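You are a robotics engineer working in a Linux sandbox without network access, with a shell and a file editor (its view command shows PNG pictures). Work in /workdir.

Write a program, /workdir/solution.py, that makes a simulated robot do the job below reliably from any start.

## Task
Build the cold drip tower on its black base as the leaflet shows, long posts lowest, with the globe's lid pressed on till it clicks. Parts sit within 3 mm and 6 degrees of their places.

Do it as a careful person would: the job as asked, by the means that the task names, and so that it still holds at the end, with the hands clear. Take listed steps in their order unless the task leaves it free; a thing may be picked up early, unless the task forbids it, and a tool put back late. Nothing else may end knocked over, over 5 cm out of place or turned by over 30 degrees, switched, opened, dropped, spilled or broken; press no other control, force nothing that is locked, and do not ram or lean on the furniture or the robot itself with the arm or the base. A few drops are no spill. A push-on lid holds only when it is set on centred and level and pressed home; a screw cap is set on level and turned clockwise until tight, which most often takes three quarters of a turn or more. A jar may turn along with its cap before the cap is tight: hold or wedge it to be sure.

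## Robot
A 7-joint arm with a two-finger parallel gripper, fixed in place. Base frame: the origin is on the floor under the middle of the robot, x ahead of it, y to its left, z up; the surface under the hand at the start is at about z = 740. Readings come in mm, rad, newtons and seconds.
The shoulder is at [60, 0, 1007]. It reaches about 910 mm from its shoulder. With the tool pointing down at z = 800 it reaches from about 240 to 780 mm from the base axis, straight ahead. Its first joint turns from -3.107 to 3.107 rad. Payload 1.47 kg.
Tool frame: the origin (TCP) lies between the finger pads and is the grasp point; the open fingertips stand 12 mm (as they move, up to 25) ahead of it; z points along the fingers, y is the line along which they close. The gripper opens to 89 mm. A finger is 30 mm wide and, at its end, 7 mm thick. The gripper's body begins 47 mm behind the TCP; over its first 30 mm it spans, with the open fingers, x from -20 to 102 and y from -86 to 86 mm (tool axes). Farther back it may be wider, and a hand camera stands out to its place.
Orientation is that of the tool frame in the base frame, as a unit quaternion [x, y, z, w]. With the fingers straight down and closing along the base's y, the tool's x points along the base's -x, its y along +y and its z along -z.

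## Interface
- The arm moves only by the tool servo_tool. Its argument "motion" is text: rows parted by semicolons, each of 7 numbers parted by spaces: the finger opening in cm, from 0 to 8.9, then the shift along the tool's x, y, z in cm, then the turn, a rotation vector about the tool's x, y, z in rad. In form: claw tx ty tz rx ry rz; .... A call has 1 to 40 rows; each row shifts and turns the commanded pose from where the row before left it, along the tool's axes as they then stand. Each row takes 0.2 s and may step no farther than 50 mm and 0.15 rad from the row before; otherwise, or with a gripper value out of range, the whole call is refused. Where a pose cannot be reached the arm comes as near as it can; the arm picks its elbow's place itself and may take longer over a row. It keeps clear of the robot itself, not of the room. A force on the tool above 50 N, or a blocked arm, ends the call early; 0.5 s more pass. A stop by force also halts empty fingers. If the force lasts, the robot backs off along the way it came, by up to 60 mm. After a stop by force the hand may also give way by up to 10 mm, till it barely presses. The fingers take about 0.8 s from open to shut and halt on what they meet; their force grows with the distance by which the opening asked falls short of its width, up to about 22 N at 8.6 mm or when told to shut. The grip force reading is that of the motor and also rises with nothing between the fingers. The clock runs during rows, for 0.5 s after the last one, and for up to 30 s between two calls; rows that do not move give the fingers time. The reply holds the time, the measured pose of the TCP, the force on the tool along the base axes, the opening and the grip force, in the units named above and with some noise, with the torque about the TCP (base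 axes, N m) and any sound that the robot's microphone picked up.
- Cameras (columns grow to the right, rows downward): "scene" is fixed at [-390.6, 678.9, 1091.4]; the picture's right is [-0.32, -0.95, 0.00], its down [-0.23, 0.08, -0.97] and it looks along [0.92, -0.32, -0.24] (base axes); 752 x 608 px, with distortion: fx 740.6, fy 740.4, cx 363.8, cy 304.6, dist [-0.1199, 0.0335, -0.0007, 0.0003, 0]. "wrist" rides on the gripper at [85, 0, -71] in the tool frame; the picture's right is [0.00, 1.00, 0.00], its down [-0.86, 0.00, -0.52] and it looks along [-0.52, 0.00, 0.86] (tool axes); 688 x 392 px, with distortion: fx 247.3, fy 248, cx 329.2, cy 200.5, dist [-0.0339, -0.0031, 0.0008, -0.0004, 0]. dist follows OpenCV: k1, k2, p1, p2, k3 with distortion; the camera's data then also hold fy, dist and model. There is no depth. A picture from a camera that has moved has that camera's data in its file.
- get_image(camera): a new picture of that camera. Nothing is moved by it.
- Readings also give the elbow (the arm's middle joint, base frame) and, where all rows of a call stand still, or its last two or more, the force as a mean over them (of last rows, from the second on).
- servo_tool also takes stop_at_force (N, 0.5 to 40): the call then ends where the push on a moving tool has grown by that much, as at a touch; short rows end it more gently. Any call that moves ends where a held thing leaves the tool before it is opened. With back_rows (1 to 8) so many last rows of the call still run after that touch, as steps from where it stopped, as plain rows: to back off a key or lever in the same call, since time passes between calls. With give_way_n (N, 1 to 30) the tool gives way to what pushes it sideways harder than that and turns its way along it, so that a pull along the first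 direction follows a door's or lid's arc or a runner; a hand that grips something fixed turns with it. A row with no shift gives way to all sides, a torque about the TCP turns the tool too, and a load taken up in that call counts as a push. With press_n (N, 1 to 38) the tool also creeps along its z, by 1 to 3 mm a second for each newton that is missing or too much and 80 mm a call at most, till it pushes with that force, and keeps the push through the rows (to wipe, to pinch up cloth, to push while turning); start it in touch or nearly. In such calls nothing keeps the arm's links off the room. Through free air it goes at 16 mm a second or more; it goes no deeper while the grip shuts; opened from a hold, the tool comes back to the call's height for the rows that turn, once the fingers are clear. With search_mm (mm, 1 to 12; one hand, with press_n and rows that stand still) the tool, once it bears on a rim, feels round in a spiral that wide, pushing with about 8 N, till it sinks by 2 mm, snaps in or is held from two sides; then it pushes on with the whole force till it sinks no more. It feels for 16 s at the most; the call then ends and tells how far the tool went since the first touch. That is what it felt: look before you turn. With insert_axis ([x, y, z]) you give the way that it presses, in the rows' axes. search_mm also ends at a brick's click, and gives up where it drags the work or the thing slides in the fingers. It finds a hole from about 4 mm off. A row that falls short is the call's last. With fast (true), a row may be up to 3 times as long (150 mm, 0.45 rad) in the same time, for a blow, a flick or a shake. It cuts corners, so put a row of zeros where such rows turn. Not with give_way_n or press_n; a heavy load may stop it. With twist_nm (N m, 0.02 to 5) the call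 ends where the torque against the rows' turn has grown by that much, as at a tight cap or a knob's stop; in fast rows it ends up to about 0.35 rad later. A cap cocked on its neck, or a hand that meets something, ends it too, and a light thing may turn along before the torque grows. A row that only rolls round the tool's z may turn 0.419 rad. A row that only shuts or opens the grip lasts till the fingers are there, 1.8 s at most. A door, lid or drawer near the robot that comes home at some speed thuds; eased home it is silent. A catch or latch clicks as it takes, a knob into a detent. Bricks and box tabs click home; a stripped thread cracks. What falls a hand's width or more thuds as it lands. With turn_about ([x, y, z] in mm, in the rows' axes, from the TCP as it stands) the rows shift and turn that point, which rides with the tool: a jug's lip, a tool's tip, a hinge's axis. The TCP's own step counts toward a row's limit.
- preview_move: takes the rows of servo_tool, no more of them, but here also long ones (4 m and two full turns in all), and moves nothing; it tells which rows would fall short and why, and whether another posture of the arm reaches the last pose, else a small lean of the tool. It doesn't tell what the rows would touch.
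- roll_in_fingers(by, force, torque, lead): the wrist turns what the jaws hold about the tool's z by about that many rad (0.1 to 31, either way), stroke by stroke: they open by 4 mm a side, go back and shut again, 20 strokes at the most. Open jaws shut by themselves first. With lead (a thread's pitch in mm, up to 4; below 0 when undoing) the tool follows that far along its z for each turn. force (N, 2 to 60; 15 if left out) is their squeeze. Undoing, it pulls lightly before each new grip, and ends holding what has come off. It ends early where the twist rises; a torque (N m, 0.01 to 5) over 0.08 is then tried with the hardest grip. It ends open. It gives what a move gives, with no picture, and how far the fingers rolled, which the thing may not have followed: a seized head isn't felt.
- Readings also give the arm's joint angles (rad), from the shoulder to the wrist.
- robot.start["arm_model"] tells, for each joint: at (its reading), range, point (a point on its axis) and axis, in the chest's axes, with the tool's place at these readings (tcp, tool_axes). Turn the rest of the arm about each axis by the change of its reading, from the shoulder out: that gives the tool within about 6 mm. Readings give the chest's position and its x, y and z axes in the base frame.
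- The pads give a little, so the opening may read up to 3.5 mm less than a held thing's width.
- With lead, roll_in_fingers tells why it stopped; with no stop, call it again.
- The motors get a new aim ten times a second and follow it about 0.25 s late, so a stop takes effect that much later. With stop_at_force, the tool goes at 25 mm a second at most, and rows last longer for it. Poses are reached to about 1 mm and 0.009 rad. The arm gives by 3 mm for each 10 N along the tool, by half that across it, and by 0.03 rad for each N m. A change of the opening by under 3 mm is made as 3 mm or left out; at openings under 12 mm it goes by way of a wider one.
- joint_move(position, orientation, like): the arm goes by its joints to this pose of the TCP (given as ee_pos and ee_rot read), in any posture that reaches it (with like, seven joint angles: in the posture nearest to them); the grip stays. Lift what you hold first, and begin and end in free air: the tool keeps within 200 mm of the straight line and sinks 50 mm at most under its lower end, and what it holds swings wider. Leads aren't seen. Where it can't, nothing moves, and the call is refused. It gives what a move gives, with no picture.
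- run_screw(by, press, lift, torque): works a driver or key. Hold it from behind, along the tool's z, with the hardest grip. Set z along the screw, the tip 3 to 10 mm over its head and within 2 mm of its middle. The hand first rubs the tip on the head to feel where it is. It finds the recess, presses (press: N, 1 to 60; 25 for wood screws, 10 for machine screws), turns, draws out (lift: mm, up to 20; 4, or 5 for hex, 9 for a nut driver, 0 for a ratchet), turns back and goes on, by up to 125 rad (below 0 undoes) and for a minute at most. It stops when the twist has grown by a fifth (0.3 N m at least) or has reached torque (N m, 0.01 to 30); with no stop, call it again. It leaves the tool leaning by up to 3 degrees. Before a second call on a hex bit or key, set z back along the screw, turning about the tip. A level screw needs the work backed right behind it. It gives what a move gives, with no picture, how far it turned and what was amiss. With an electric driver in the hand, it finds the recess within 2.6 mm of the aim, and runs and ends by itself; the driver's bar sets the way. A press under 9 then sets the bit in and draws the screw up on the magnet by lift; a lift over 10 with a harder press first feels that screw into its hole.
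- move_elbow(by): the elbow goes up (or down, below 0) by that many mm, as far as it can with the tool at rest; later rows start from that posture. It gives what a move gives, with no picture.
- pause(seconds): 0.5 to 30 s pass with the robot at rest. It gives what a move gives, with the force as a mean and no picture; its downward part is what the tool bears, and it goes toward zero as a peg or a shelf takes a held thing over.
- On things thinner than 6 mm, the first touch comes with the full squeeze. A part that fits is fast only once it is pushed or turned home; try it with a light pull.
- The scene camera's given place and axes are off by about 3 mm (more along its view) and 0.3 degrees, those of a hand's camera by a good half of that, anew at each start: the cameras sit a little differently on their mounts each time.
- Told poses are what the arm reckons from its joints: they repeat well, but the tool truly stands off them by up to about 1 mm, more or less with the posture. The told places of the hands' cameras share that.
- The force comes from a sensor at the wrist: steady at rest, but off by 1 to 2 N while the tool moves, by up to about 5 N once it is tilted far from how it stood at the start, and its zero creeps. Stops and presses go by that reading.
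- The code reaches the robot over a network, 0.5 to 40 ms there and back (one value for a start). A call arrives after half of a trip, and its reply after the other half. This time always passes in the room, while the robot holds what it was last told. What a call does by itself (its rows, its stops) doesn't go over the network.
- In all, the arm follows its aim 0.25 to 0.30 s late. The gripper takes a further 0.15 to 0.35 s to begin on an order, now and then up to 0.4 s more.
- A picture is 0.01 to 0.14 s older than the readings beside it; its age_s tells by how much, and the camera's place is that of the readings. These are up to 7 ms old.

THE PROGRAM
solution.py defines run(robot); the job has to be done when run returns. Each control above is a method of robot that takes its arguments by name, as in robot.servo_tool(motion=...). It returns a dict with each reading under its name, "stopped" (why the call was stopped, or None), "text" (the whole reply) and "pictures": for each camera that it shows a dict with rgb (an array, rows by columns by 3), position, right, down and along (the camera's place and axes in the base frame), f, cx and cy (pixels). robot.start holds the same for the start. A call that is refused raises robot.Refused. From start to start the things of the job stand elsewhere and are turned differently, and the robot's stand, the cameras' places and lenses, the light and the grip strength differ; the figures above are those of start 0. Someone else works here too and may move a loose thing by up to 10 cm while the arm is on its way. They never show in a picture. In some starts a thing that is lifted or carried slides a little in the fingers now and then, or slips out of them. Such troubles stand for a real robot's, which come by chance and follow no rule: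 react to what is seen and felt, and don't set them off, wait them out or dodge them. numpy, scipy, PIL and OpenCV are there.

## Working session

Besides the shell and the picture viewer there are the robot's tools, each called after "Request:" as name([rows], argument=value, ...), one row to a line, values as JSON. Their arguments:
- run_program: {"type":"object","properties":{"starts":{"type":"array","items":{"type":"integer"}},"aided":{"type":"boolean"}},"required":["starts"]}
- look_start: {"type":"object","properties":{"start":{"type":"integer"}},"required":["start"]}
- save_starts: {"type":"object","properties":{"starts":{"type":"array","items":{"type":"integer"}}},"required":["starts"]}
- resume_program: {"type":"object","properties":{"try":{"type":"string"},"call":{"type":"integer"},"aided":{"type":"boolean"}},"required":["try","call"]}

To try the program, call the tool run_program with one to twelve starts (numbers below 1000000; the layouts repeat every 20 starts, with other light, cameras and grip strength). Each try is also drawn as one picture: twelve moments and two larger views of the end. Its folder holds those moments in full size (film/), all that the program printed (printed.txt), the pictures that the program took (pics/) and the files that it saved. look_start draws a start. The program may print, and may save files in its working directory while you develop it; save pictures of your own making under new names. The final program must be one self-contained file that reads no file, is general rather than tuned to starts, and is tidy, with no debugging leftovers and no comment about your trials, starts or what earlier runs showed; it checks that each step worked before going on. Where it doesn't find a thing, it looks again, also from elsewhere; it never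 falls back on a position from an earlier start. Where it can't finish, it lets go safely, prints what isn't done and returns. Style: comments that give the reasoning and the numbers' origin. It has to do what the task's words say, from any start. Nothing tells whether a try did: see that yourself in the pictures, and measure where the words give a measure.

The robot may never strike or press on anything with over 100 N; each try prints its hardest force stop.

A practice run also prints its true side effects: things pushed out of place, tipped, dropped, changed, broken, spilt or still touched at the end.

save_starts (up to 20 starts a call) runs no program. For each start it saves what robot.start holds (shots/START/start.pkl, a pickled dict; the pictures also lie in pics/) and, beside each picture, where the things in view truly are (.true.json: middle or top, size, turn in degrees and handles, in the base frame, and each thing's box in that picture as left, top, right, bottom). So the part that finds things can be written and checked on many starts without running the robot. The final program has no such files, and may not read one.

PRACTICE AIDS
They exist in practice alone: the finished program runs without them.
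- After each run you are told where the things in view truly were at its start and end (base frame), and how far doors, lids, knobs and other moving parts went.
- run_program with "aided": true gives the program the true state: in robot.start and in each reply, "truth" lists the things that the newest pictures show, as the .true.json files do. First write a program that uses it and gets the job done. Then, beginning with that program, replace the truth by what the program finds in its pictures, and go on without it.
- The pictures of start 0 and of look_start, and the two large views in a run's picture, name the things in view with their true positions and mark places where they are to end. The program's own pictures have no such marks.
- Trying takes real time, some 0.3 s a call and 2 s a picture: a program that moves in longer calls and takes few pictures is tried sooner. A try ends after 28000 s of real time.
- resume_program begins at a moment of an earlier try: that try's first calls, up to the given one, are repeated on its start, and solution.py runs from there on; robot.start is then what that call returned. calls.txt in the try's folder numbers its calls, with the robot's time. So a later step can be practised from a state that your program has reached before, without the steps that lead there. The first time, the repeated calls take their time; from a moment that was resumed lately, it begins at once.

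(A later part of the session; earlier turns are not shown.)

Request:
run_program(starts=[272,273,274,275,276,277,278,279,260,261,262,263], aided=true)

```text
start 272: the program ran to its end; ended at 747 s after 381 calls; force stops 0; side effects: tower filter on the floor; picture: runs/023_start272/film.png
truly, at the start (base frame, mm): tower base middle [420.0, 305.0, 754.0], turned 158.0 degrees; small carafe middle [535.0, 162.0, 777.0], turned -55.0 degrees; long post middle [149.0, 581.0, 809.0], turned -45.0 degrees; long post middle [192.0, 623.0, 809.0], turned -45.0 degrees; long post middle [234.0, 665.0, 809.0], turned -45.0 degrees; tower plate middle [300.0, 479.0, 746.0], turned 142.0 degrees; short post middle [192.0, 538.0, 791.0], turned -45.0 degrees; short post middle [234.0, 581.0, 791.0], turned -45.0 degrees; short post middle [276.0, 623.0, 791.0], turned -45.0 degrees; tower plate middle [511.0, 580.0, 746.0], turned -64.0 degrees; grounds cylinder middle [806.0, 20.0, 777.0], turned -77.0 degrees; filter disc middle [652.0, -10.0, 757.0], turned -146.0 degrees; drip spreader middle [625.0, 87.0, 748.0], turned -37.0 degrees; water globe middle [629.0, 82.0, 790.0], turned -141.0 degrees; drip valve rod middle [746.0, 103.0, 794.0], turned -45.0 degrees; globe lid middle [562.0, 19.0, 749.0], turned 138.0 degrees
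truly, at the end (base frame, mm): tower base middle [420.0, 305.0, 754.0], turned 158.0 degrees; small carafe middle [421.0, 305.0, 793.0], turned -37.0 degrees; long post middle [475.0, 313.0, 815.0], turned -87.0 degrees; long post middle [386.0, 348.0, 815.0], turned -86.0 degrees; long post middle [400.0, 253.0, 815.0], turned -107.0 degrees; tower plate middle [300.0, 479.0, 746.0], turned 142.0 degrees; short post middle [192.0, 538.0, 791.0], turned -45.0 degrees; short post middle [234.0, 581.0, 791.0], turned -45.0 degrees; short post middle [276.0, 623.0, 791.0], turned -45.0 degrees; tower plate middle [421.0, 305.0, 858.0], turned -81.0 degrees; grounds cylinder middle [421.0, 305.0, 873.0], turned -39.0 degrees; drip spreader middle [624.0, 87.0, 748.0], turned -37.0 degrees; water globe middle [588.0, 227.0, 801.0], turned -4.0 degrees; drip valve rod middle [746.0, 103.0, 794.0], turned -45.0 degrees; globe lid middle [561.0, 19.0, 749.0], turned 137.0 degrees
Setback: the globe slipped out of the fingers while on the way
Setback: the disc slipped out of the fingers while on the way
Setback: there is no room for the hand to set the globe down
Setback: the globe slipped out of the fingers while lifting it
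Setback: no disc is to be seen
Setback: no disc is to be seen
Setback: no disc is to be seen
Setback: no disc is to be seen
Setback: no disc is to be seen
Setback: no disc is to be seen
Not done. Not on the tower: disc, spreader, short post, short post, short post, plate, globe, lid, rod. The lid has not clicked.

start 273: the program ran to its end; ended at 966 s after 484 calls; force stops 0; side effects: none; picture: runs/023_start273/film.png
truly, at the start (base frame, mm): tower base middle [490.0, 271.0, 754.0], turned -45.0 degrees; small carafe middle [569.0, 51.0, 777.0], turned 15.0 degrees; long post middle [184.0, 475.0, 809.0], turned -45.0 degrees; long post middle [227.0, 517.0, 809.0], turned -45.0 degrees; long post middle [269.0, 559.0, 809.0], turned -45.0 degrees; tower plate middle [279.0, 209.0, 746.0], turned 49.0 degrees; short post middle [227.0, 432.0, 791.0], turned -45.0 degrees; short post middle [269.0, 475.0, 791.0], turned -45.0 degrees; short post middle [312.0, 517.0, 791.0], turned -45.0 degrees; tower plate middle [511.0, 605.0, 746.0], turned 20.0 degrees; grounds cylinder middle [796.0, 144.0, 768.0], turned 49.0 degrees; filter disc middle [612.0, -40.0, 757.0], turned 14.0 degrees; drip spreader middle [700.0, 16.0, 748.0], turned 174.0 degrees; water globe middle [353.0, 119.0, 788.0], turned -75.0 degrees; drip valve rod middle [782.0, -3.0, 794.0], turned -45.0 degrees; globe lid middle [655.0, 255.0, 749.0], turned -24.0 degrees
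truly, at the end (base frame, mm): tower base middle [490.0, 271.0, 754.0], turned -45.0 degrees; small carafe middle [488.0, 272.0, 793.0], turned 45.0 degrees; long post middle [529.0, 311.0, 815.0], turned -90.0 degrees; long post middle [437.0, 287.0, 815.0], turned -90.0 degrees; long post middle [503.0, 218.0, 815.0], turned -90.0 degrees; tower plate middle [490.0, 272.0, 940.0], turned 75.0 degrees; short post middle [437.0, 287.0, 905.0], turned 68.0 degrees; short post middle [529.0, 311.0, 905.0], turned -81.0 degrees; short post middle [503.0, 218.0, 905.0], turned 15.0 degrees; tower plate middle [489.0, 272.0, 858.0], turned -45.0 degrees; grounds cylinder middle [489.0, 271.0, 873.0], turned 128.0 degrees; filter disc middle [489.0, 272.0, 884.0], turned 55.0 degrees; drip spreader middle [490.0, 272.0, 912.0], turned -162.0 degrees; water globe middle [490.0, 272.0, 973.0], turned -60.0 degrees; drip valve rod middle [490.0, 271.0, 1000.0], turned -10.0 degrees; globe lid middle [490.0, 272.0, 1023.0], turned 61.0 degrees
Setback: the cylinder slipped out of the fingers while on the way
Setback: the disc slipped out of the fingers while on the way
Setback: the disc slipped out of the fingers while on the way
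Setback: the short post slipped out of the fingers while on the way
Setback: the short post slipped out of the fingers while on the way
Setback: the short post slipped out of the fingers while on the way
The tower is built.

start 274: the program ran to its end; ended at 1069 s after 630 calls; force stops 0; side effects: none; picture: runs/023_start274/film.png
truly, at the start (base frame, mm): tower base middle [433.0, 285.0, 754.0], turned -40.0 degrees; small carafe middle [668.0, 174.0, 777.0], turned 52.0 degrees; long post middle [114.0, 545.0, 809.0], turned -45.0 degrees; long post middle [156.0, 588.0, 809.0], turned -45.0 degrees; long post middle [199.0, 630.0, 809.0], turned -45.0 degrees; tower plate middle [221.0, 389.0, 746.0], turned 34.0 degrees; short post middle [156.0, 503.0, 791.0], turned -45.0 degrees; short post middle [199.0, 545.0, 791.0], turned -45.0 degrees; short post middle [241.0, 588.0, 791.0], turned -45.0 degrees; tower plate middle [460.0, 514.0, 746.0], turned -46.0 degrees; grounds cylinder middle [812.0, 182.0, 777.0], turned 152.0 degrees; filter disc middle [393.0, 72.0, 757.0], turned -45.0 degrees; drip spreader middle [593.0, -8.0, 748.0], turned -162.0 degrees; water globe middle [616.0, 255.0, 801.0], turned -45.0 degrees; drip valve rod middle [711.0, 67.0, 794.0], turned -45.0 degrees; globe lid middle [510.0, 96.0, 749.0], turned -154.0 degrees
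truly, at the end (base frame, mm): tower base middle [433.0, 285.0, 754.0], turned -40.0 degrees; small carafe middle [433.0, 285.0, 793.0], turned 92.0 degrees; long post middle [452.0, 233.0, 815.0], turned -114.0 degrees; long post middle [469.0, 327.0, 815.0], turned -75.0 degrees; long post middle [379.0, 295.0, 815.0], turned -95.0 degrees; tower plate middle [434.0, 285.0, 940.0], turned -40.0 degrees; short post middle [469.0, 327.0, 905.0], turned -84.0 degrees; short post middle [379.0, 295.0, 905.0], turned -115.0 degrees; short post middle [452.0, 233.0, 905.0], turned -25.0 degrees; tower plate middle [433.0, 285.0, 858.0], turned -40.0 degrees; grounds cylinder middle [434.0, 285.0, 873.0], turned 152.0 degrees; filter disc middle [435.0, 285.0, 884.0], turned -15.0 degrees; drip spreader middle [434.0, 285.0, 912.0], turned -142.0 degrees; water globe middle [434.0, 285.0, 973.0], turned -35.0 degrees; drip valve rod middle [434.0, 285.0, 1000.0], turned -29.0 degrees; globe lid middle [434.0, 285.0, 1023.0], turned -138.0 degrees
Setback: the long post slipped out of the fingers while on the way
Setback: while lining it up: the arm fell short
Setback: the long post is not in its seat
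Setback: the long post did not go into its place
Setback: the long post is not in its seat
Setback: the rod slipped out of the fingers while on the way
Setback: the rod did not go into its place
Setback: the rod did not go into its place
Setback: there is no place to set the rod aside
The tower is built.

start 275: the program ran to its end; ended at 1043 s after 529 calls; force stops 0; side effects: none; picture: runs/023_start275/film.png
truly, at the start (base frame, mm): tower base middle [469.0, 47.0, 754.0], turned -5.0 degrees; small carafe middle [511.0, -223.0, 777.0], turned -35.0 degrees; long post middle [416.0, 455.0, 809.0], turned -90.0 degrees; long post middle [476.0, 455.0, 809.0], turned -90.0 degrees; long post middle [536.0, 455.0, 809.0], turned -90.0 degrees; tower plate middle [435.0, 265.0, 746.0], turned 98.0 degrees; short post middle [416.0, 395.0, 791.0], turned -90.0 degrees; short post middle [476.0, 395.0, 791.0], turned -90.0 degrees; short post middle [536.0, 395.0, 791.0], turned -90.0 degrees; tower plate middle [641.0, 254.0, 746.0], turned 98.0 degrees; grounds cylinder middle [311.0, 51.0, 777.0], turned -79.0 degrees; filter disc middle [352.0, -101.0, 757.0], turned 143.0 degrees; drip spreader middle [624.0, -319.0, 748.0], turned 85.0 degrees; water globe middle [633.0, -19.0, 788.0], turned -29.0 degrees; drip valve rod middle [500.0, -305.0, 794.0], turned -90.0 degrees; globe lid middle [659.0, -188.0, 749.0], turned -170.0 degrees
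truly, at the end (base frame, mm): tower base middle [469.0, 47.0, 754.0], turned -5.0 degrees; small carafe middle [470.0, 48.0, 793.0], turned 0.0 degrees; long post middle [474.0, 103.0, 815.0], turned -145.0 degrees; long post middle [419.0, 24.0, 815.0], turned -115.0 degrees; long post middle [515.0, 16.0, 815.0], turned -125.0 degrees; tower plate middle [470.0, 48.0, 940.0], turned 115.0 degrees; short post middle [474.0, 103.0, 905.0], turned -75.0 degrees; short post middle [419.0, 24.0, 905.0], turned -133.0 degrees; short post middle [515.0, 16.0, 905.0], turned -145.0 degrees; tower plate middle [469.0, 48.0, 858.0], turned 115.0 degrees; grounds cylinder middle [469.0, 48.0, 873.0], turned -114.0 degrees; filter disc middle [470.0, 48.0, 884.0], turned 168.0 degrees; drip spreader middle [469.0, 47.0, 912.0], turned 28.0 degrees; water globe middle [470.0, 48.0, 973.0], turned -25.0 degrees; drip valve rod middle [470.0, 48.0, 1000.0], turned 28.0 degrees; globe lid middle [470.0, 48.0, 1023.0], turned -144.0 degrees
Setback: the fingers shut to 0 mm at the plate
Setback: the spreader slipped out of the fingers while on the way
Setback: the short post slipped out of the fingers while on the way
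Setback: the globe slipped out of the fingers while on the way
Setback: the rod slipped out of the fingers while on the way
Setback: there is no room for the hand to set the rod down
Setback: there is no room for the hand to set the rod down
Setback: there is no room for the hand to set the rod down
Setback: there is no room for the hand to set the rod down
The tower is built.

start 276: the program ran to its end; ended at 618 s after 266 calls; force stops 0; side effects: none; picture: runs/023_start276/film.png
truly, at the start (base frame, mm): tower base middle [480.0, 209.0, 754.0], turned -75.0 degrees; small carafe middle [718.0, 139.0, 777.0], turned -139.0 degrees; long post middle [184.0, 545.0, 809.0], turned -45.0 degrees; long post middle [227.0, 588.0, 809.0], turned -45.0 degrees; long post middle [269.0, 630.0, 809.0], turned -45.0 degrees; tower plate middle [269.0, 328.0, 746.0], turned 1.0 degrees; short post middle [227.0, 503.0, 791.0], turned -45.0 degrees; short post middle [269.0, 545.0, 791.0], turned -45.0 degrees; short post middle [312.0, 588.0, 791.0], turned -45.0 degrees; tower plate middle [458.0, 564.0, 746.0], turned -49.0 degrees; grounds cylinder middle [667.0, 74.0, 777.0], turned 44.0 degrees; filter disc middle [721.0, -57.0, 757.0], turned 144.0 degrees; drip spreader middle [574.0, 40.0, 748.0], turned 16.0 degrees; water globe middle [852.0, 4.0, 788.0], turned 65.0 degrees; drip valve rod middle [782.0, 67.0, 794.0], turned -45.0 degrees; globe lid middle [796.0, 203.0, 749.0], turned 104.0 degrees
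truly, at the end (base frame, mm): tower base middle [480.0, 209.0, 754.0], turned -75.0 degrees; small carafe middle [480.0, 210.0, 793.0], turned -123.0 degrees; long post middle [533.0, 223.0, 815.0], turned -100.0 degrees; long post middle [441.0, 248.0, 815.0], turned -88.0 degrees; long post middle [466.0, 155.0, 815.0], turned -110.0 degrees; tower plate middle [269.0, 328.0, 746.0], turned 1.0 degrees; short post middle [227.0, 503.0, 791.0], turned -45.0 degrees; short post middle [269.0, 545.0, 791.0], turned -45.0 degrees; short post middle [312.0, 588.0, 791.0], turned -45.0 degrees; tower plate middle [480.0, 208.0, 858.0], turned -75.0 degrees; grounds cylinder middle [480.0, 209.0, 873.0], turned 60.0 degrees; filter disc middle [582.0, 87.0, 754.0], turned 135.0 degrees; drip spreader middle [574.0, 40.0, 748.0], turned 16.0 degrees; water globe middle [852.0, 4.0, 788.0], turned 65.0 degrees; drip valve rod middle [782.0, 67.0, 794.0], turned -45.0 degrees; globe lid middle [796.0, 203.0, 749.0], turned 104.0 degrees
Setback: the long post slipped out of the fingers while on the way
Setback: the disc slipped out of the fingers while on the way
Setback: there is no way to take the disc
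Setback: there is no way to take the disc
Setback: there is no way to take the disc
Setback: there is no way to take the disc
Setback: there is no way to take the disc
Setback: there is no way to take the disc
Setback: there is no way to take the disc
Setback: there is no way to take the disc
Not done. Not on the tower: disc, spreader, short post, short post, short post, plate, globe, lid, rod. The lid has not clicked.

start 277: the program ran to its end; ended at 1323 s after 771 calls; force stops 0; side effects: none; picture: runs/023_start277/film.png
truly, at the start (base frame, mm): tower base middle [538.0, 377.0, 754.0], turned -122.0 degrees; small carafe middle [833.0, 30.0, 777.0], turned 52.0 degrees; long post middle [185.0, 545.0, 809.0], turned -45.0 degrees; long post middle [227.0, 588.0, 809.0], turned -45.0 degrees; long post middle [269.0, 630.0, 809.0], turned -45.0 degrees; tower plate middle [310.0, 326.0, 746.0], turned -32.0 degrees; short post middle [227.0, 503.0, 791.0], turned -45.0 degrees; short post middle [269.0, 545.0, 791.0], turned -45.0 degrees; short post middle [312.0, 588.0, 791.0], turned -45.0 degrees; tower plate middle [454.0, 576.0, 746.0], turned -35.0 degrees; grounds cylinder middle [424.0, 219.0, 777.0], turned -9.0 degrees; filter disc middle [634.0, -41.0, 757.0], turned 65.0 degrees; drip spreader middle [719.0, 180.0, 748.0], turned 8.0 degrees; water globe middle [771.0, 327.0, 778.0], turned 147.0 degrees; drip valve rod middle [782.0, 67.0, 794.0], turned -45.0 degrees; globe lid middle [542.0, 124.0, 749.0], turned 131.0 degrees
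truly, at the end (base frame, mm): tower base middle [538.0, 377.0, 754.0], turned -122.0 degrees; small carafe middle [539.0, 377.0, 793.0], turned 130.0 degrees; long post middle [540.0, 432.0, 816.0], turned -81.0 degrees; long post middle [489.0, 351.0, 816.0], turned -81.0 degrees; long post middle [584.0, 348.0, 815.0], turned -57.0 degrees; tower plate middle [548.0, 368.0, 932.0], turned 0.0 degrees; short post middle [707.0, 384.0, 749.0], turned 67.0 degrees; short post middle [545.0, 427.0, 906.0], turned -46.0 degrees; short post middle [495.0, 346.0, 906.0], turned -76.0 degrees; tower plate middle [538.0, 377.0, 858.0], turned -122.0 degrees; grounds cylinder middle [538.0, 377.0, 873.0], turned 19.0 degrees; filter disc middle [539.0, 376.0, 885.0], turned 104.0 degrees; drip spreader middle [539.0, 376.0, 912.0], turned 107.0 degrees; water globe middle [442.0, 420.0, 784.0], turned -128.0 degrees; drip valve rod middle [782.0, 67.0, 794.0], turned -45.0 degrees; globe lid middle [542.0, 124.0, 749.0], turned 131.0 degrees
Setback: there was nothing under the globe where it was to stand
Setback: the plate slipped out of the fingers while on the way
Setback: the hand met something at the spreader
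Setback: while backing off: the arm fell short
Setback: the hand met something at the spreader
Setback: the fingers shut to 0 mm at the globe
Setback: the globe did not go into its place
Setback: the globe did not go into its place
Setback: the globe did not go into its place
Setback: the globe slipped out of the fingers while raising it
Setback: the plate is not in its seat
Setback: the hand met something at the plate
Setback: no plate is to be seen
Setback: no plate is to be seen
Setback: no plate is to be seen
Not done. Not on the tower: plate, globe, lid, rod. The lid has not clicked.

start 278: the program ran to its end; ended at 476 s after 222 calls; force stops 0; side effects: none; picture: runs/023_start278/film.png
truly, at the start (base frame, mm): tower base middle [608.0, 215.0, 754.0], turned 80.0 degrees; small carafe middle [760.0, -18.0, 777.0], turned 138.0 degrees; long post middle [255.0, 404.0, 809.0], turned -45.0 degrees; long post middle [298.0, 446.0, 809.0], turned -45.0 degrees; long post middle [340.0, 489.0, 809.0], turned -45.0 degrees; tower plate middle [423.0, 321.0, 746.0], turned -131.0 degrees; short post middle [298.0, 361.0, 791.0], turned -45.0 degrees; short post middle [340.0, 404.0, 791.0], turned -45.0 degrees; short post middle [382.0, 446.0, 791.0], turned -45.0 degrees; tower plate middle [565.0, 503.0, 746.0], turned 36.0 degrees; grounds cylinder middle [907.0, -163.0, 777.0], turned 30.0 degrees; filter disc middle [703.0, -136.0, 757.0], turned 105.0 degrees; drip spreader middle [651.0, -206.0, 748.0], turned -170.0 degrees; water globe middle [757.0, 114.0, 801.0], turned -45.0 degrees; drip valve rod middle [852.0, -74.0, 794.0], turned -45.0 degrees; globe lid middle [481.0, 112.0, 749.0], turned -172.0 degrees
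truly, at the end (base frame, mm): tower base middle [608.0, 215.0, 754.0], turned 80.0 degrees; small carafe middle [609.0, 215.0, 793.0], turned 153.0 degrees; long post middle [644.0, 257.0, 815.0], turned -85.0 degrees; long post middle [554.0, 225.0, 815.0], turned -80.0 degrees; long post middle [627.0, 163.0, 815.0], turned -83.0 degrees; tower plate middle [423.0, 321.0, 746.0], turned -131.0 degrees; short post middle [298.0, 361.0, 791.0], turned -45.0 degrees; short post middle [340.0, 404.0, 791.0], turned -45.0 degrees; short post middle [382.0, 446.0, 791.0], turned -45.0 degrees; tower plate middle [608.0, 215.0, 858.0], turned -40.0 degrees; grounds cylinder middle [963.0, -207.0, 767.0], turned 51.0 degrees; filter disc middle [703.0, -136.0, 757.0], turned 105.0 degrees; drip spreader middle [651.0, -206.0, 748.0], turned -170.0 degrees; water globe middle [757.0, 114.0, 801.0], turned -45.0 degrees; drip valve rod middle [852.0, -74.0, 794.0], turned -45.0 degrees; globe lid middle [481.0, 112.0, 749.0], turned -172.0 degrees
Setback: the cylinder was not where it had been seen
Setback: the long post slipped out of the fingers while on the way
Setback: there is no way to take the cylinder
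Setback: there is no way to take the cylinder
Setback: there is no way to take the cylinder
Setback: there is no way to take the cylinder
Setback: there is no way to take the cylinder
Setback: there is no way to take the cylinder
Setback: there is no way to take the cylinder
Setback: there is no way to take the cylinder
Setback: there is no way to take the cylinder
Not done. Not on the tower: cylinder, disc, spreader, short post, short post, short post, plate, globe, lid, rod. The lid has not clicked.

start 279: the program ran to its end; ended at 872 s after 452 calls; force stops 0; side effects: none; picture: runs/023_start279/film.png
truly, at the start (base frame, mm): tower base middle [440.0, 119.0, 754.0], turned -53.0 degrees; small carafe middle [612.0, -33.0, 777.0], turned -59.0 degrees; long post middle [184.0, 475.0, 809.0], turned -45.0 degrees; long post middle [227.0, 517.0, 809.0], turned -45.0 degrees; long post middle [269.0, 559.0, 809.0], turned -45.0 degrees; tower plate middle [302.0, 282.0, 746.0], turned -116.0 degrees; short post middle [227.0, 432.0, 791.0], turned -45.0 degrees; short post middle [269.0, 475.0, 791.0], turned -45.0 degrees; short post middle [312.0, 517.0, 791.0], turned -45.0 degrees; tower plate middle [498.0, 483.0, 746.0], turned 131.0 degrees; grounds cylinder middle [666.0, 61.0, 777.0], turned 25.0 degrees; filter disc middle [564.0, 43.0, 757.0], turned 160.0 degrees; drip spreader middle [506.0, 269.0, 748.0], turned -124.0 degrees; water globe middle [840.0, -44.0, 788.0], turned 63.0 degrees; drip valve rod middle [782.0, -3.0, 794.0], turned -45.0 degrees; globe lid middle [608.0, 317.0, 749.0], turned -107.0 degrees
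truly, at the end (base frame, mm): tower base middle [440.0, 119.0, 754.0], turned -53.0 degrees; small carafe middle [440.0, 119.0, 793.0], turned -41.0 degrees; long post middle [484.0, 152.0, 815.0], turned -108.0 degrees; long post middle [390.0, 140.0, 815.0], turned -102.0 degrees; long post middle [447.0, 64.0, 815.0], turned -108.0 degrees; tower plate middle [441.0, 119.0, 940.0], turned -173.0 degrees; short post middle [484.0, 153.0, 905.0], turned -97.0 degrees; short post middle [390.0, 141.0, 905.0], turned -118.0 degrees; short post middle [447.0, 63.0, 905.0], turned -26.0 degrees; tower plate middle [440.0, 119.0, 858.0], turned 67.0 degrees; grounds cylinder middle [441.0, 119.0, 873.0], turned 35.0 degrees; filter disc middle [442.0, 119.0, 884.0], turned 100.0 degrees; drip spreader middle [441.0, 118.0, 912.0], turned -137.0 degrees; water globe middle [440.0, 119.0, 973.0], turned 86.0 degrees; drip valve rod middle [632.0, 69.0, 746.0], turned 24.0 degrees; globe lid middle [440.0, 119.0, 1023.0], turned -119.0 degrees
Setback: the disc slipped out of the fingers while on the way
Setback: the globe slipped out of the fingers while on the way
Setback: the rod slipped out of the fingers while on the way
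Setback: there is no way to take the rod
Setback: there is no way to take the rod
Setback: there is no way to take the rod
Setback: there is no way to take the rod
Setback: there is no way to take the rod
Setback: there is no way to take the rod
Setback: there is no way to take the rod
Setback: there is no way to take the rod
Not done. Not on the tower: rod.

start 260: the program ran to its end; ended at 833 s after 439 calls; force stops 0; side effects: none; picture: runs/023_start260/film.png
truly, at the start (base frame, mm): tower base middle [493.0, 339.0, 754.0], turned 66.0 degrees; small carafe middle [784.0, 105.0, 777.0], turned -47.0 degrees; long post middle [114.0, 545.0, 809.0], turned -45.0 degrees; long post middle [156.0, 588.0, 809.0], turned -45.0 degrees; long post middle [199.0, 630.0, 809.0], turned -45.0 degrees; tower plate middle [223.0, 389.0, 746.0], turned 11.0 degrees; short post middle [156.0, 503.0, 791.0], turned -45.0 degrees; short post middle [199.0, 545.0, 791.0], turned -45.0 degrees; short post middle [241.0, 588.0, 791.0], turned -45.0 degrees; tower plate middle [381.0, 544.0, 746.0], turned -108.0 degrees; grounds cylinder middle [314.0, 227.0, 777.0], turned -146.0 degrees; filter disc middle [678.0, 7.0, 757.0], turned 58.0 degrees; drip spreader middle [716.0, 277.0, 748.0], turned -22.0 degrees; water globe middle [672.0, 167.0, 788.0], turned -107.0 degrees; drip valve rod middle [711.0, 67.0, 794.0], turned -45.0 degrees; globe lid middle [572.0, 18.0, 749.0], turned 157.0 degrees
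truly, at the end (base frame, mm): tower base middle [493.0, 339.0, 754.0], turned 66.0 degrees; small carafe middle [494.0, 339.0, 793.0], turned 9.0 degrees; long post middle [538.0, 371.0, 815.0], turned -90.0 degrees; long post middle [443.0, 362.0, 816.0], turned -80.0 degrees; long post middle [499.0, 283.0, 816.0], turned -69.0 degrees; tower plate middle [494.0, 338.0, 940.0], turned -54.0 degrees; short post middle [539.0, 371.0, 905.0], turned -90.0 degrees; short post middle [443.0, 362.0, 905.0], turned -129.0 degrees; short post middle [499.0, 283.0, 905.0], turned -40.0 degrees; tower plate middle [494.0, 339.0, 858.0], turned -175.0 degrees; grounds cylinder middle [494.0, 339.0, 873.0], turned -150.0 degrees; filter disc middle [494.0, 339.0, 884.0], turned 83.0 degrees; drip spreader middle [493.0, 340.0, 912.0], turned 20.0 degrees; water globe middle [495.0, 339.0, 973.0], turned -92.0 degrees; drip valve rod middle [555.0, 248.0, 778.0], turned 78.0 degrees; globe lid middle [495.0, 339.0, 1023.0], turned -167.0 degrees
Setback: the spreader slipped out of the fingers while on the way
Setback: the rod slipped out of the fingers while on the way
Setback: there is no way to take the rod
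Setback: there is no way to take the rod
Setback: there is no way to take the rod
Setback: there is no way to take the rod
Setback: there is no way to take the rod
Setback: there is no way to take the rod
Setback: there is no way to take the rod
Setback: there is no way to take the rod
Not done. Not on the tower: rod.

start 261: the program ran to its end; ended at 843 s after 425 calls; force stops 0; side effects: none; picture: runs/023_start261/film.png
truly, at the start (base frame, mm): tower base middle [381.0, 323.0, 754.0], turned -21.0 degrees; small carafe middle [645.0, 200.0, 777.0], turned 82.0 degrees; long post middle [78.0, 581.0, 809.0], turned -45.0 degrees; long post middle [121.0, 623.0, 809.0], turned -45.0 degrees; long post middle [163.0, 665.0, 809.0], turned -45.0 degrees; tower plate middle [168.0, 421.0, 746.0], turned 44.0 degrees; short post middle [121.0, 538.0, 791.0], turned -45.0 degrees; short post middle [163.0, 581.0, 791.0], turned -45.0 degrees; short post middle [206.0, 623.0, 791.0], turned -45.0 degrees; tower plate middle [383.0, 657.0, 746.0], turned -25.0 degrees; grounds cylinder middle [555.0, 411.0, 777.0], turned 48.0 degrees; filter disc middle [539.0, 55.0, 757.0], turned 60.0 degrees; drip spreader middle [732.0, 128.0, 748.0], turned -49.0 degrees; water globe middle [580.0, 291.0, 801.0], turned -45.0 degrees; drip valve rod middle [675.0, 103.0, 794.0], turned -45.0 degrees; globe lid middle [478.0, 116.0, 749.0], turned 21.0 degrees
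truly, at the end (base frame, mm): tower base middle [381.0, 323.0, 754.0], turned -21.0 degrees; small carafe middle [382.0, 324.0, 793.0], turned 111.0 degrees; long post middle [401.0, 375.0, 816.0], turned -86.0 degrees; long post middle [327.0, 314.0, 816.0], turned -75.0 degrees; long post middle [416.0, 281.0, 815.0], turned -86.0 degrees; tower plate middle [382.0, 323.0, 940.0], turned -20.0 degrees; short post middle [417.0, 280.0, 905.0], turned -156.0 degrees; short post middle [401.0, 375.0, 905.0], turned -87.0 degrees; short post middle [327.0, 314.0, 905.0], turned -96.0 degrees; tower plate middle [382.0, 323.0, 858.0], turned -141.0 degrees; grounds cylinder middle [381.0, 324.0, 873.0], turned 57.0 degrees; filter disc middle [382.0, 325.0, 884.0], turned 120.0 degrees; drip spreader middle [382.0, 324.0, 912.0], turned 10.0 degrees; water globe middle [381.0, 324.0, 973.0], turned -25.0 degrees; drip valve rod middle [441.0, 212.0, 746.0], turned -161.0 degrees; globe lid middle [382.0, 324.0, 1023.0], turned 51.0 degrees
Setback: the disc slipped out of the fingers while on the way
Setback: the short post slipped out of the fingers while on the way
Setback: the rod slipped out of the fingers while on the way
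Setback: there is no way to take the rod
Setback: there is no way to take the rod
Setback: there is no way to take the rod
Setback: there is no way to take the rod
Setback: there is no way to take the rod
Setback: there is no way to take the rod
Setback: there is no way to take the rod
Setback: there is no way to take the rod
Not done. Not on the tower: rod.

start 262: the program ran to its end; ended at 635 s after 305 calls; force stops 1, the hardest at 50 N; side effects: none; picture: runs/023_start262/film.png
truly, at the start (base frame, mm): tower base middle [492.0, 409.0, 754.0], turned -57.0 degrees; small carafe middle [805.0, 229.0, 777.0], turned -110.0 degrees; long post middle [149.0, 581.0, 809.0], turned -45.0 degrees; long post middle [192.0, 623.0, 809.0], turned -45.0 degrees; long post middle [234.0, 665.0, 809.0], turned -45.0 degrees; tower plate middle [268.0, 332.0, 746.0], turned 150.0 degrees; short post middle [192.0, 538.0, 791.0], turned -45.0 degrees; short post middle [234.0, 581.0, 791.0], turned -45.0 degrees; short post middle [276.0, 623.0, 791.0], turned -45.0 degrees; tower plate middle [420.0, 625.0, 746.0], turned -39.0 degrees; grounds cylinder middle [572.0, 23.0, 777.0], turned 97.0 degrees; filter disc middle [395.0, 234.0, 757.0], turned -120.0 degrees; drip spreader middle [710.0, 37.0, 748.0], turned 88.0 degrees; water globe middle [658.0, 160.0, 788.0], turned 97.0 degrees; drip valve rod middle [746.0, 103.0, 794.0], turned -45.0 degrees; globe lid middle [496.0, 110.0, 749.0], turned -124.0 degrees
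truly, at the end (base frame, mm): tower base middle [492.0, 409.0, 754.0], turned -57.0 degrees; small carafe middle [492.0, 408.0, 793.0], turned -34.0 degrees; long post middle [538.0, 439.0, 816.0], turned -35.0 degrees; long post middle [443.0, 434.0, 816.0], turned -72.0 degrees; long post middle [495.0, 354.0, 815.0], turned -122.0 degrees; tower plate middle [268.0, 332.0, 746.0], turned 150.0 degrees; short post middle [192.0, 538.0, 791.0], turned -45.0 degrees; short post middle [234.0, 581.0, 791.0], turned -45.0 degrees; short post middle [276.0, 623.0, 791.0], turned -45.0 degrees; tower plate middle [492.0, 409.0, 858.0], turned -177.0 degrees; grounds cylinder middle [604.0, 127.0, 768.0], turned 133.0 degrees; filter disc middle [395.0, 234.0, 757.0], turned -120.0 degrees; drip spreader middle [710.0, 37.0, 748.0], turned 88.0 degrees; water globe middle [702.0, 204.0, 778.0], turned 110.0 degrees; drip valve rod middle [746.0, 103.0, 794.0], turned -45.0 degrees; globe lid middle [496.0, 110.0, 749.0], turned -124.0 degrees
Setback: the carafe was not where it had been seen
Setback: the long post slipped out of the fingers while on the way
Setback: the cylinder slipped out of the fingers while on the way
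Setback: the globe was not where it had been seen
Setback: the cylinder was not where it had been seen
Setback: the fingers shut to 72 mm at the cylinder
Setback: the hand met something at the cylinder
Setback: the hand met something at the globe
Setback: the hand met something at the globe
Setback: while reaching for it: the arm fell short
Setback: while reaching for it: the arm fell short
Not done. Not on the tower: cylinder, disc, spreader, short post, short post, short post, plate, globe, lid, rod. The lid has not clicked.

start 263: the program ran to its end; ended at 995 s after 515 calls; force stops 0; side effects: tower lid on the floor; picture: runs/023_start263/film.png
truly, at the start (base frame, mm): tower base middle [408.0, 207.0, 754.0], turned -170.0 degrees; small carafe middle [792.0, 85.0, 777.0], turned 23.0 degrees; long post middle [149.0, 510.0, 809.0], turned -45.0 degrees; long post middle [192.0, 552.0, 809.0], turned -45.0 degrees; long post middle [234.0, 595.0, 809.0], turned -45.0 degrees; tower plate middle [291.0, 398.0, 746.0], turned 32.0 degrees; short post middle [192.0, 467.0, 791.0], turned -45.0 degrees; short post middle [234.0, 510.0, 791.0], turned -45.0 degrees; short post middle [276.0, 552.0, 791.0], turned -45.0 degrees; tower plate middle [482.0, 471.0, 746.0], turned 54.0 degrees; grounds cylinder middle [557.0, 295.0, 777.0], turned -103.0 degrees; filter disc middle [500.0, 74.0, 757.0], turned -117.0 degrees; drip spreader middle [588.0, -53.0, 748.0], turned 85.0 degrees; water globe middle [655.0, 54.0, 778.0], turned -31.0 degrees; drip valve rod middle [746.0, 32.0, 794.0], turned -45.0 degrees; globe lid middle [768.0, -24.0, 749.0], turned -120.0 degrees
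truly, at the end (base frame, mm): tower base middle [408.0, 207.0, 754.0], turned -170.0 degrees; small carafe middle [409.0, 208.0, 793.0], turned 4.0 degrees; long post middle [450.0, 243.0, 815.0], turned -95.0 degrees; long post middle [356.0, 226.0, 815.0], turned -91.0 degrees; long post middle [418.0, 153.0, 815.0], turned -95.0 degrees; tower plate middle [408.0, 208.0, 940.0], turned -50.0 degrees; short post middle [451.0, 243.0, 905.0], turned -154.0 degrees; short post middle [356.0, 226.0, 905.0], turned -115.0 degrees; short post middle [418.0, 153.0, 905.0], turned -35.0 degrees; tower plate middle [408.0, 207.0, 858.0], turned 70.0 degrees; grounds cylinder middle [408.0, 208.0, 873.0], turned -117.0 degrees; filter disc middle [408.0, 209.0, 884.0], turned -98.0 degrees; drip spreader middle [408.0, 208.0, 912.0], turned 125.0 degrees; water globe middle [408.0, 208.0, 973.0], turned 16.0 degrees; drip valve rod middle [746.0, 32.0, 794.0], turned -45.0 degrees
Setback: the long post slipped out of the fingers while on the way
Setback: the cylinder was not where it had been seen
Setback: the cylinder slipped out of the fingers while on the way
Setback: the short post slipped out of the fingers while on the way
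Setback: the lid slipped out of the fingers while on the way
Setback: there is no way to take the lid
Setback: no lid is to be seen
Setback: no lid is to be seen
Setback: no lid is to be seen
Setback: no lid is to be seen
Setback: no lid is to be seen
Setback: no lid is to be seen
Setback: no lid is to be seen
Not done. Not on the tower: lid, rod. The lid has not clicked.
```

```bash
cd /workdir; cp dev/final_018.py solution.py; sed -n 1,50p runs/023_start278/log.txt | cut -c1-190; grep -h unwound runs/023*/log.txt | head -20
```

```text
  29 found long post score 0.76 at [298.1 446.2 809.5] ERR[0.1 0.2 0.5] tilt 0/0
  29 found long post score 0.74 at [340.5 488.3 809.5] ERR[ 0.5 -0.7  0.5] tilt 0/0
  29 found short post score 0.73 at [340.3 403.5 791. ] ERR[ 0.3 -0.5  0. ] tilt 0/0
  29 found long post score 0.71 at [255.5 403.8 809.5] ERR[ 0.5 -0.2  0.5] tilt 0/0
  29 found short post score 0.68 at [382.9 445.8 791. ] ERR[ 0.9 -0.2  0. ] tilt 0/0
  29 found short post score 0.68 at [297.8 361.3 791. ] ERR[-0.2  0.3  0. ] tilt 0/0
  29 found rod score 0.47 at [851.7 -75.8 794. ] ERR[-0.3 -1.8  0. ] tilt 0/1
  29 found lid score 0.76 at [481.  111.4 749. ] ERR[ 0.  -0.6  0. ] tilt 0/0
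  29 found spreader score 0.77 at [ 650.9 -207.3  748. ] ERR[-0.1 -1.3  0. ] tilt 0/0
  29 found disc score 0.51 at [ 702.7 -137.3  757.5] ERR[-0.3 -1.3  0.5] tilt 0/0
  29 found carafe score 0.71 at [760.3 -19.1 777. ] ERR[ 0.3 -1.1  0. ] tilt 0/0
  29 found globe score 0.68 at [757.5 112.9 801. ] ERR[ 0.5 -1.1  0. ] tilt 0/0
  29 found cylinder score 0.55 at [ 908.2 -164.3  777. ] ERR[ 1.2 -1.3  0. ] tilt 0/0
29 plan cylinder cost 5.60 polar [859.9  -0.2 814.9   0.   -0.7   0. ] opening 73.70 aside [693.7  49.2 746. ] cam [-0.8 -0.6  1.3] t 57.90 cpu 16.76
  31 seen cylinder there 0.00 ERR[-67.8  53.8   6. ] tilt 0/57
  40 found cylinder score 0.56 at [ 962.8 -209.1  766.4] ERR[-0.2 -2.1 -0.6] tilt 90/90
!! Setback: the cylinder was not where it had been seen
40 plan carafe cost 0.37 polar [699.4  -0.  820.9   0.   -0.1   0. ] opening 63.60 aside None cam [-0.8 -0.6  1.3] t 94.00 cpu 28.48
  42 seen carafe there 0.55 ERR[-0.5 -1.8  0. ] tilt 0/0
  45 gripped carafe  F[ 0.1 -0.1  0.3] w44.0
  47 hold carafe slide 0.00 swing 0.00 there 0.50 ERR[-0.8 -1.   0.2] tilt 0/0 TRIAL ERR[-0.8 -1.   0.2] tilt 0/0
  49 hold carafe slide 0.00 swing 0.00 there 0.51 ERR[-0.2 -1.2  0.1] tilt 0/0 TRIAL ERR[-0.2 -1.2  0.1] tilt 0/0
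  49 tower base support 0.71 moved [-0.2  0.4  0. ] ERR[ 0.3 -0.8  0. ] tilt 0/0 yaw 0.0 TRIAL ERR[ 0.1 -0.4  0. ] tilt 0/0 yaw 0.0
  51 touch carafe left [0.6 0.1 0.3] F[-0.2 -0.2  0.4] w43.6
  54 checked carafe seated 0.46 astray 0.56 ERR[-0.5 -0.3  0. ] tilt 0/0 TRIAL ERR[1.9 0.1 1.8] tilt 2/0
54 plan long post cost 0.40 polar [448.6   1.1 843.3   0.    0.   -0.1] opening 38.00 aside None cam [-1.4 -0.6  1.3] t 128.20 cpu 29.40
  56 seen long post there 0.79 ERR[ 0.1 -0.6  0.5] tilt 0/0
  59 gripped long post  F[ 0.2 -0.1  0.6] w17.6
  61 hold long post slide 0.00 swing 0.00 there 0.78 ERR[ 0.1 -0.7 -0.6] tilt 0/0 TRIAL ERR[ 0.1 -0.7 -0.6] tilt 0/0
  63 hold long post slide 0.00 swing 0.00 there 0.84 ERR[-0.4 -1.4 -0.2] tilt 0/0 TRIAL ERR[-0.4 -1.4 -0.2] tilt 0/0
  63 tower base support 0.70 moved [-0.2 -0.6  0. ] ERR[ 0.1 -0.4  0. ] tilt 0/0 yaw 0.0 TRIAL ERR[-0.1 -1.   0. ] tilt 0/0 yaw -0.1
  65 touch long post left [-0.4 -0.1  0.1] F[-0.2  0.2  0.5] w17.6
  68 checked long post seated 0.75 astray 0.76 ERR[-0.2 -0.8  0.5] tilt 0/0 TRIAL ERR[-0.6 -0.9  0.2] tilt 0/0
68 plan long post cost 0.30 polar [505.7   1.1 843.3   0.    0.   -0. ] opening 38.00 aside None cam [-1.1 -0.6  1.3] t 153.30 cpu 30.31
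  70 seen long post there 0.77 ERR[-0.2 -0.4  0.5] tilt 0/0
  74 gripped long post  F[-0.1 -0.1  0.2] w17.6
  76 hold long post slide 0.00 swing 0.00 there 0.82 ERR[ 0.4 -1.3 -0.2] tilt 0/0 TRIAL ERR[ 0.4 -1.3 -0.2] tilt 0/0
    HEARD 77 thud
DROP long post at row 12 tcp [554.3, 222.9, 886.2]
!! Setback: the long post slipped out of the fingers while on the way
  85 found long post score 0.66 at [545.4 240.5 809.5] ERR[ 0.4 -0.5 -5.5] tilt 0/0
  91 tower base support 0.75 moved [0.2 0.3 0. ] ERR[-0.1 -1.   0. ] tilt 0/0 yaw -0.1 TRIAL ERR[ 0.1 -0.7  0. ] tilt 0/0 yaw -0.1
  91 checked long post seated 0.75 astray 0.76 ERR[ 0.  -0.5  0.5] tilt 0/0 TRIAL ERR[-0.1 -0.4  0.3] tilt 0/0
91 plan long post cost 0.27 polar [541.7   0.5 843.3   0.    0.    0.1] opening 38.00 aside None cam [-1.1 -0.6  1.3] t 201.50 cpu 41.36
  93 seen long post there 0.70 ERR[-0.6 -1.1 -5.5] tilt 0/0
  96 gripped long post  F[-0.5  0.   0.1] w17.6
  98 hold long post slide -6.00 swing 0.00 there 0.74 ERR[-0.3 -1.7 -6.1] tilt 0/0 TRIAL ERR[-0.3 -1.7 -0.1] tilt 0/0
  100 hold long post slide 0.00 swing 0.00 there 0.77 ERR[-1.  -1.3  0.1] tilt 0/1 TRIAL ERR[-1.  -1.3  0.1] tilt 0/1
  100 tower base support 0.84 moved [ 0.  -0.2  0. ] ERR[ 0.1 -0.7 -0. ] tilt 0/0 yaw -0.1 TRIAL ERR[ 0.1 -0.8 -0. ] tilt 0/0 yaw -0.0
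  102 touch long post left [ 0.3 -0.1  0. ] F[-0.2  0.3  0.3] w17.6
  175 unwound  was [ 2.7 -0.3 -2.3  2.1  0.2  0.6 -0.3] joints [ 0.2  0.2 -0.   1.1  0.   1.8 -0. ]
  313 unwound  was [ 2.3 -0.5 -2.1  1.7 -0.4  1.5  0.3] joints [-0.   0.2  0.   1.1  0.   1.8  0. ]
  182 unwound  was [ 1.9 -2.   0.1  2.9 -1.   2.1  1.1] joints [ 0.   0.2  0.   1.2 -0.   1.7  0. ]
  81 unwound  was [-1.2  0.2  1.4  2.4  1.2  0.7 -1.1] joints [ 0.1  0.2  0.   1.1 -0.   1.8  0. ]
  164 unwound  was [-0.7 -0.4  1.4  1.9  0.6  0.9 -0.4] joints [ 0.6  0.2  0.   1.2 -0.   1.7  0. ]
```

```bash
cd /workdir; grep -v "^  *[0-9]* \(touch\|tower\)" runs/023_start277/log.txt | sed -n '13,26p' | cut -c1-190; echo ...; grep -n "DROP" runs/023_start277/log.txt;  grep -A48 "DROP plate" runs/023_start277/log.txt | cut -c1-170
```

```text
  29 found cylinder score 0.59 at [425.4 219.7 777. ] ERR[1.4 0.7 0. ] tilt 0/0
  37 found globe score 0.64 at [773.4 328.1 777.3] ERR[ 2.4  1.1 -0.7] tilt 60/59
37 plan globe cost 4.92 polar [816.6   0.4 813.6   0.2  -0.6   0. ] opening 67.30 aside [680.9 531.7 754. ] cam [-0.9  0.3 -5.5] t 83.30 cpu 23.64
  39 seen globe there 0.57 ERR[ 2.1  0.6 -0.4] tilt 60/59
  42 gripped globe  F[-0.8 -0.1  0.4] w47.5
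  44 hold globe slide 0.00 swing 0.00 there 0.51 ERR[ 1.5  0.9 -0.5] tilt 60/59 TRIAL ERR[ 1.5  0.9 -0.5] tilt 60/59
  46 hold globe slide 16.00 swing 0.00 there 0.46 ERR[ 0.1  2.  -0. ] tilt 59/58 TRIAL ERR[  7.3   5.1 -13.9] tilt 59/58
!! Setback: there was nothing under the globe where it was to stand
  53 hold globe slide 0.00 swing 3.00 there 0.43 ERR[  9.5 -11.1  -8. ] tilt 0/1 TRIAL ERR[ 10.9 -12.9  -8.1] tilt 3/1
61 plan carafe cost 1.35 polar [772.1   0.  820.8  -0.   -0.4  -0. ] opening 63.60 aside None cam [-0.6  0.3 -5.5] t 145.40 cpu 31.76
  64 seen carafe there 0.43 ERR[ 1.1 -0.7  0. ] tilt 0/0
  67 gripped carafe  F[-0.2  0.1  0.4] w43.6
  69 hold carafe slide 0.00 swing 0.00 there 0.55 ERR[ 1.3  0.2 -0.2] tilt 0/0 TRIAL ERR[ 1.3  0.2 -0.2] tilt 0/0
  71 hold carafe slide 0.00 swing 0.00 there 0.52 ERR[ 1.2  0.8 -0.5] tilt 0/0 TRIAL ERR[ 1.2  0.8 -0.5] tilt 0/0
...
64:DROP plate at row 2 tcp [431.1, 535.6, 954.1]
DROP plate at row 2 tcp [431.1, 535.6, 954.1]
!! Setback: the plate slipped out of the fingers while on the way
  148 found plate score 0.77 at [457.  580.8 746. ] ERR[1.  0.8 0. ] tilt 0/0 yaw -0.0
  154 tower base support 0.74 moved [0.4 0.3 0. ] ERR[0.7 0.9 0. ] tilt 0/0 yaw -0.2 TRIAL ERR[1.  1.2 0. ] tilt 0/0 yaw -0.2
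  154 checked long post seated 0.75 astray 0.75 ERR[1.8 0.1 0.5] tilt 0/0 TRIAL ERR[1.8 0.  0.6] tilt 0/0
154 plan plate cost 0.85 polar [660.6   1.  764.    0.    0.    1.3] opening 73.70 aside None cam [-1.7  0.3 -5.5] t 328.10 cpu 43.30
  156 seen plate there 0.76 ERR[ 0.7 -0.   0. ] tilt 0/0 yaw -0.2
  159 gripped plate  F[-0.3 -0.5  0.6] w53.2
  161 hold plate slide 0.00 swing 0.00 there 0.74 ERR[ 0.6 -0.   0.4] tilt 0/0 yaw -0.2 TRIAL ERR[ 0.6 -0.   0.4] tilt 0/0 yaw -0.4
  163 hold plate slide 0.00 swing 0.00 there 0.57 ERR[-0.3 -0.7  0. ] tilt 0/0 yaw -0.2 TRIAL ERR[-0.3 -0.7  0. ] tilt 0/0 yaw 0.1
  163 tower base support 0.77 moved [-0.1 -0.7  0. ] ERR[1.  1.2 0. ] tilt 0/0 yaw -0.2 TRIAL ERR[0.9 0.5 0. ] tilt 0/0 yaw -0.2
  166 touch plate left [-0.1  0.4  0.6] F[-0.3  0.1  0.6] w53.2
  169 checked plate seated 0.74 astray 0.74 ERR[ 1.9 -0.3  0. ] tilt 0/0 yaw -0.2 TRIAL ERR[ 1.9 -0.4 -0.2] tilt 0/0 yaw -0.3
169 plan cylinder cost 0.38 polar [425.8   0.5 814.5  -0.1  -0.1  -0.4] opening 73.70 aside None cam [-1.4  0.3 -5.5] t 363.00 cpu 44.73
  171 seen cylinder there 0.49 ERR[1.1 0.6 0. ] tilt 0/0
  176 gripped cylinder  F[-0.3 -0.2  0.5] w53.7
  178 hold cylinder slide 0.00 swing 0.00 there 0.57 ERR[ 1.6 -0.3 -0.3] tilt 0/0 TRIAL ERR[ 1.6 -0.3 -0.3] tilt 0/0
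  180 hold cylinder slide 0.00 swing 0.00 there 0.49 ERR[ 0.8  0.5 -0.4] tilt 0/0 TRIAL ERR[ 0.8  0.5 -0.4] tilt 0/0
  180 tower plate support 0.62 moved [-0.3  0.5  0. ] ERR[ 1.9 -0.3  0. ] tilt 0/0 yaw -0.2 TRIAL ERR[1.6 0.2 0. ] tilt 0/0 yaw -0.2
  182 touch cylinder left [ 0.2  0.2 -0.2] F[-0.4  0.3  0.8] w53.7
  185 checked cylinder seated 0.44 astray 0.46 ERR[ 0.7  0.1 -0. ] tilt 0/0 TRIAL ERR[-2.1 -0.5 -1.7] tilt 4/0
185 plan disc cost 3.00 polar [575.6  -0.1 791.6   0.   -0.1   0.1] opening 31.70 aside None cam [-1.8  0.3 -5.5] t 390.20 cpu 45.87
  187 seen disc there 0.74 ERR[0.6 0.4 0.5] tilt 0/0
  193 gripped disc  F[-0.4 -0.1  0.3] w12.1
  195 hold disc slide -2.00 swing 0.00 there 0.51 ERR[ 0.9 -0.7 -0.1] tilt 0/0 TRIAL ERR[ 0.9 -0.7 -0.1] tilt 0/0
  197 hold disc slide 0.00 swing 0.00 there 0.33 ERR[1.1 0.3 0.1] tilt 0/0 TRIAL ERR[1.1 0.3 0.1] tilt 0/0
  197 tower plate support 0.76 moved [ 0.1 -0.   0. ] ERR[1.6 0.2 0. ] tilt 0/0 yaw -0.2 TRIAL ERR[1.7 0.1 0. ] tilt 0/0 yaw -0.3
  202 touch disc left [-0.1  0.2 -0.2] F[-0.2  0.5  0.6] w12.1
  205 checked disc seated 0.52 astray 0.52 ERR[0.9 0.1 0.5] tilt 0/0 TRIAL ERR[1.3 0.3 1.4] tilt 1/0
205 plan spreader cost 3.11 polar [685.5   0.3 769.1   0.    0.   -0.8] opening 75.80 aside None cam [-1.6  0.3 -5.5] t 425.30 cpu 47.11
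  207 seen spreader there 0.77 ERR[1.6 0.5 0. ] tilt 0/0
  219 found spreader score 0.70 at [720.7 180.4 748. ] ERR[1.7 0.4 0. ] tilt 0/0
!! Setback: the hand met something at the spreader
219 plan globe cost 0.40 polar [677.4   0.4 855.4   0.   -0.1   0. ] opening 67.30 aside [624.9 191.6 753. ] cam [-1.6  0.3 -5.5] t 453.60 cpu 50.25
  221 seen globe there 0.36 ERR[-0.2  0.9 -3. ] tilt 0/79
!! Setback: while backing off: the arm fell short
226 plan spreader cost 4.40 polar [684.9   0.3 769.1   0.    0.    2.4] opening 75.80 aside None cam [-1.6  0.3 -5.5] t 469.40 cpu 53.59
  228 seen spreader there 0.83 ERR[ 1.4 -0.4  0. ] tilt 0/0
  240 found spreader score 0.70 at [720.7 180.3 748. ] ERR[1.7 0.3 0. ] tilt 0/0
!! Setback: the hand met something at the spreader
240 plan globe cost 0.44 polar [676.1   0.4 855.4  -0.1  -0.1  -0.5] opening 67.30 aside [624.9 191.6 753. ] cam [-1.6  0.3 -5.5] t 504.80 cpu 57.16
  242 seen globe there 0.40 ERR[-0.7  1.8 -3. ] tilt 0/87
    STOP 245 stopped in row 1: the held thing left the tool; the commanded pose is now the measured one
  255 found globe score 0.50 at [687.5 256.6 802.6] ERR[-0.5  1.6 -1.4] tilt 67/84
!! Setback: the fingers shut to 0 mm at the globe
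255 plan spreader cost 3.84 polar [684.9   0.3 769.1   0.    0.   -1.3] opening 75.80 aside None cam [-1.6  0.3 -5.5] t 536.00 cpu 62.82
  257 seen spreader there 0.81 ERR[ 1.9 -0.1  0. ] tilt 0/0
  260 gripped spreader  F[-0.3 -0.1  0.2] w54.8
  262 hold spreader slide 0.00 swing 0.00 there 0.59 ERR[ 0.5 -0.1  0.1] tilt 0/1 TRIAL ERR[ 0.5 -0.1  0.1] tilt 0/1
```

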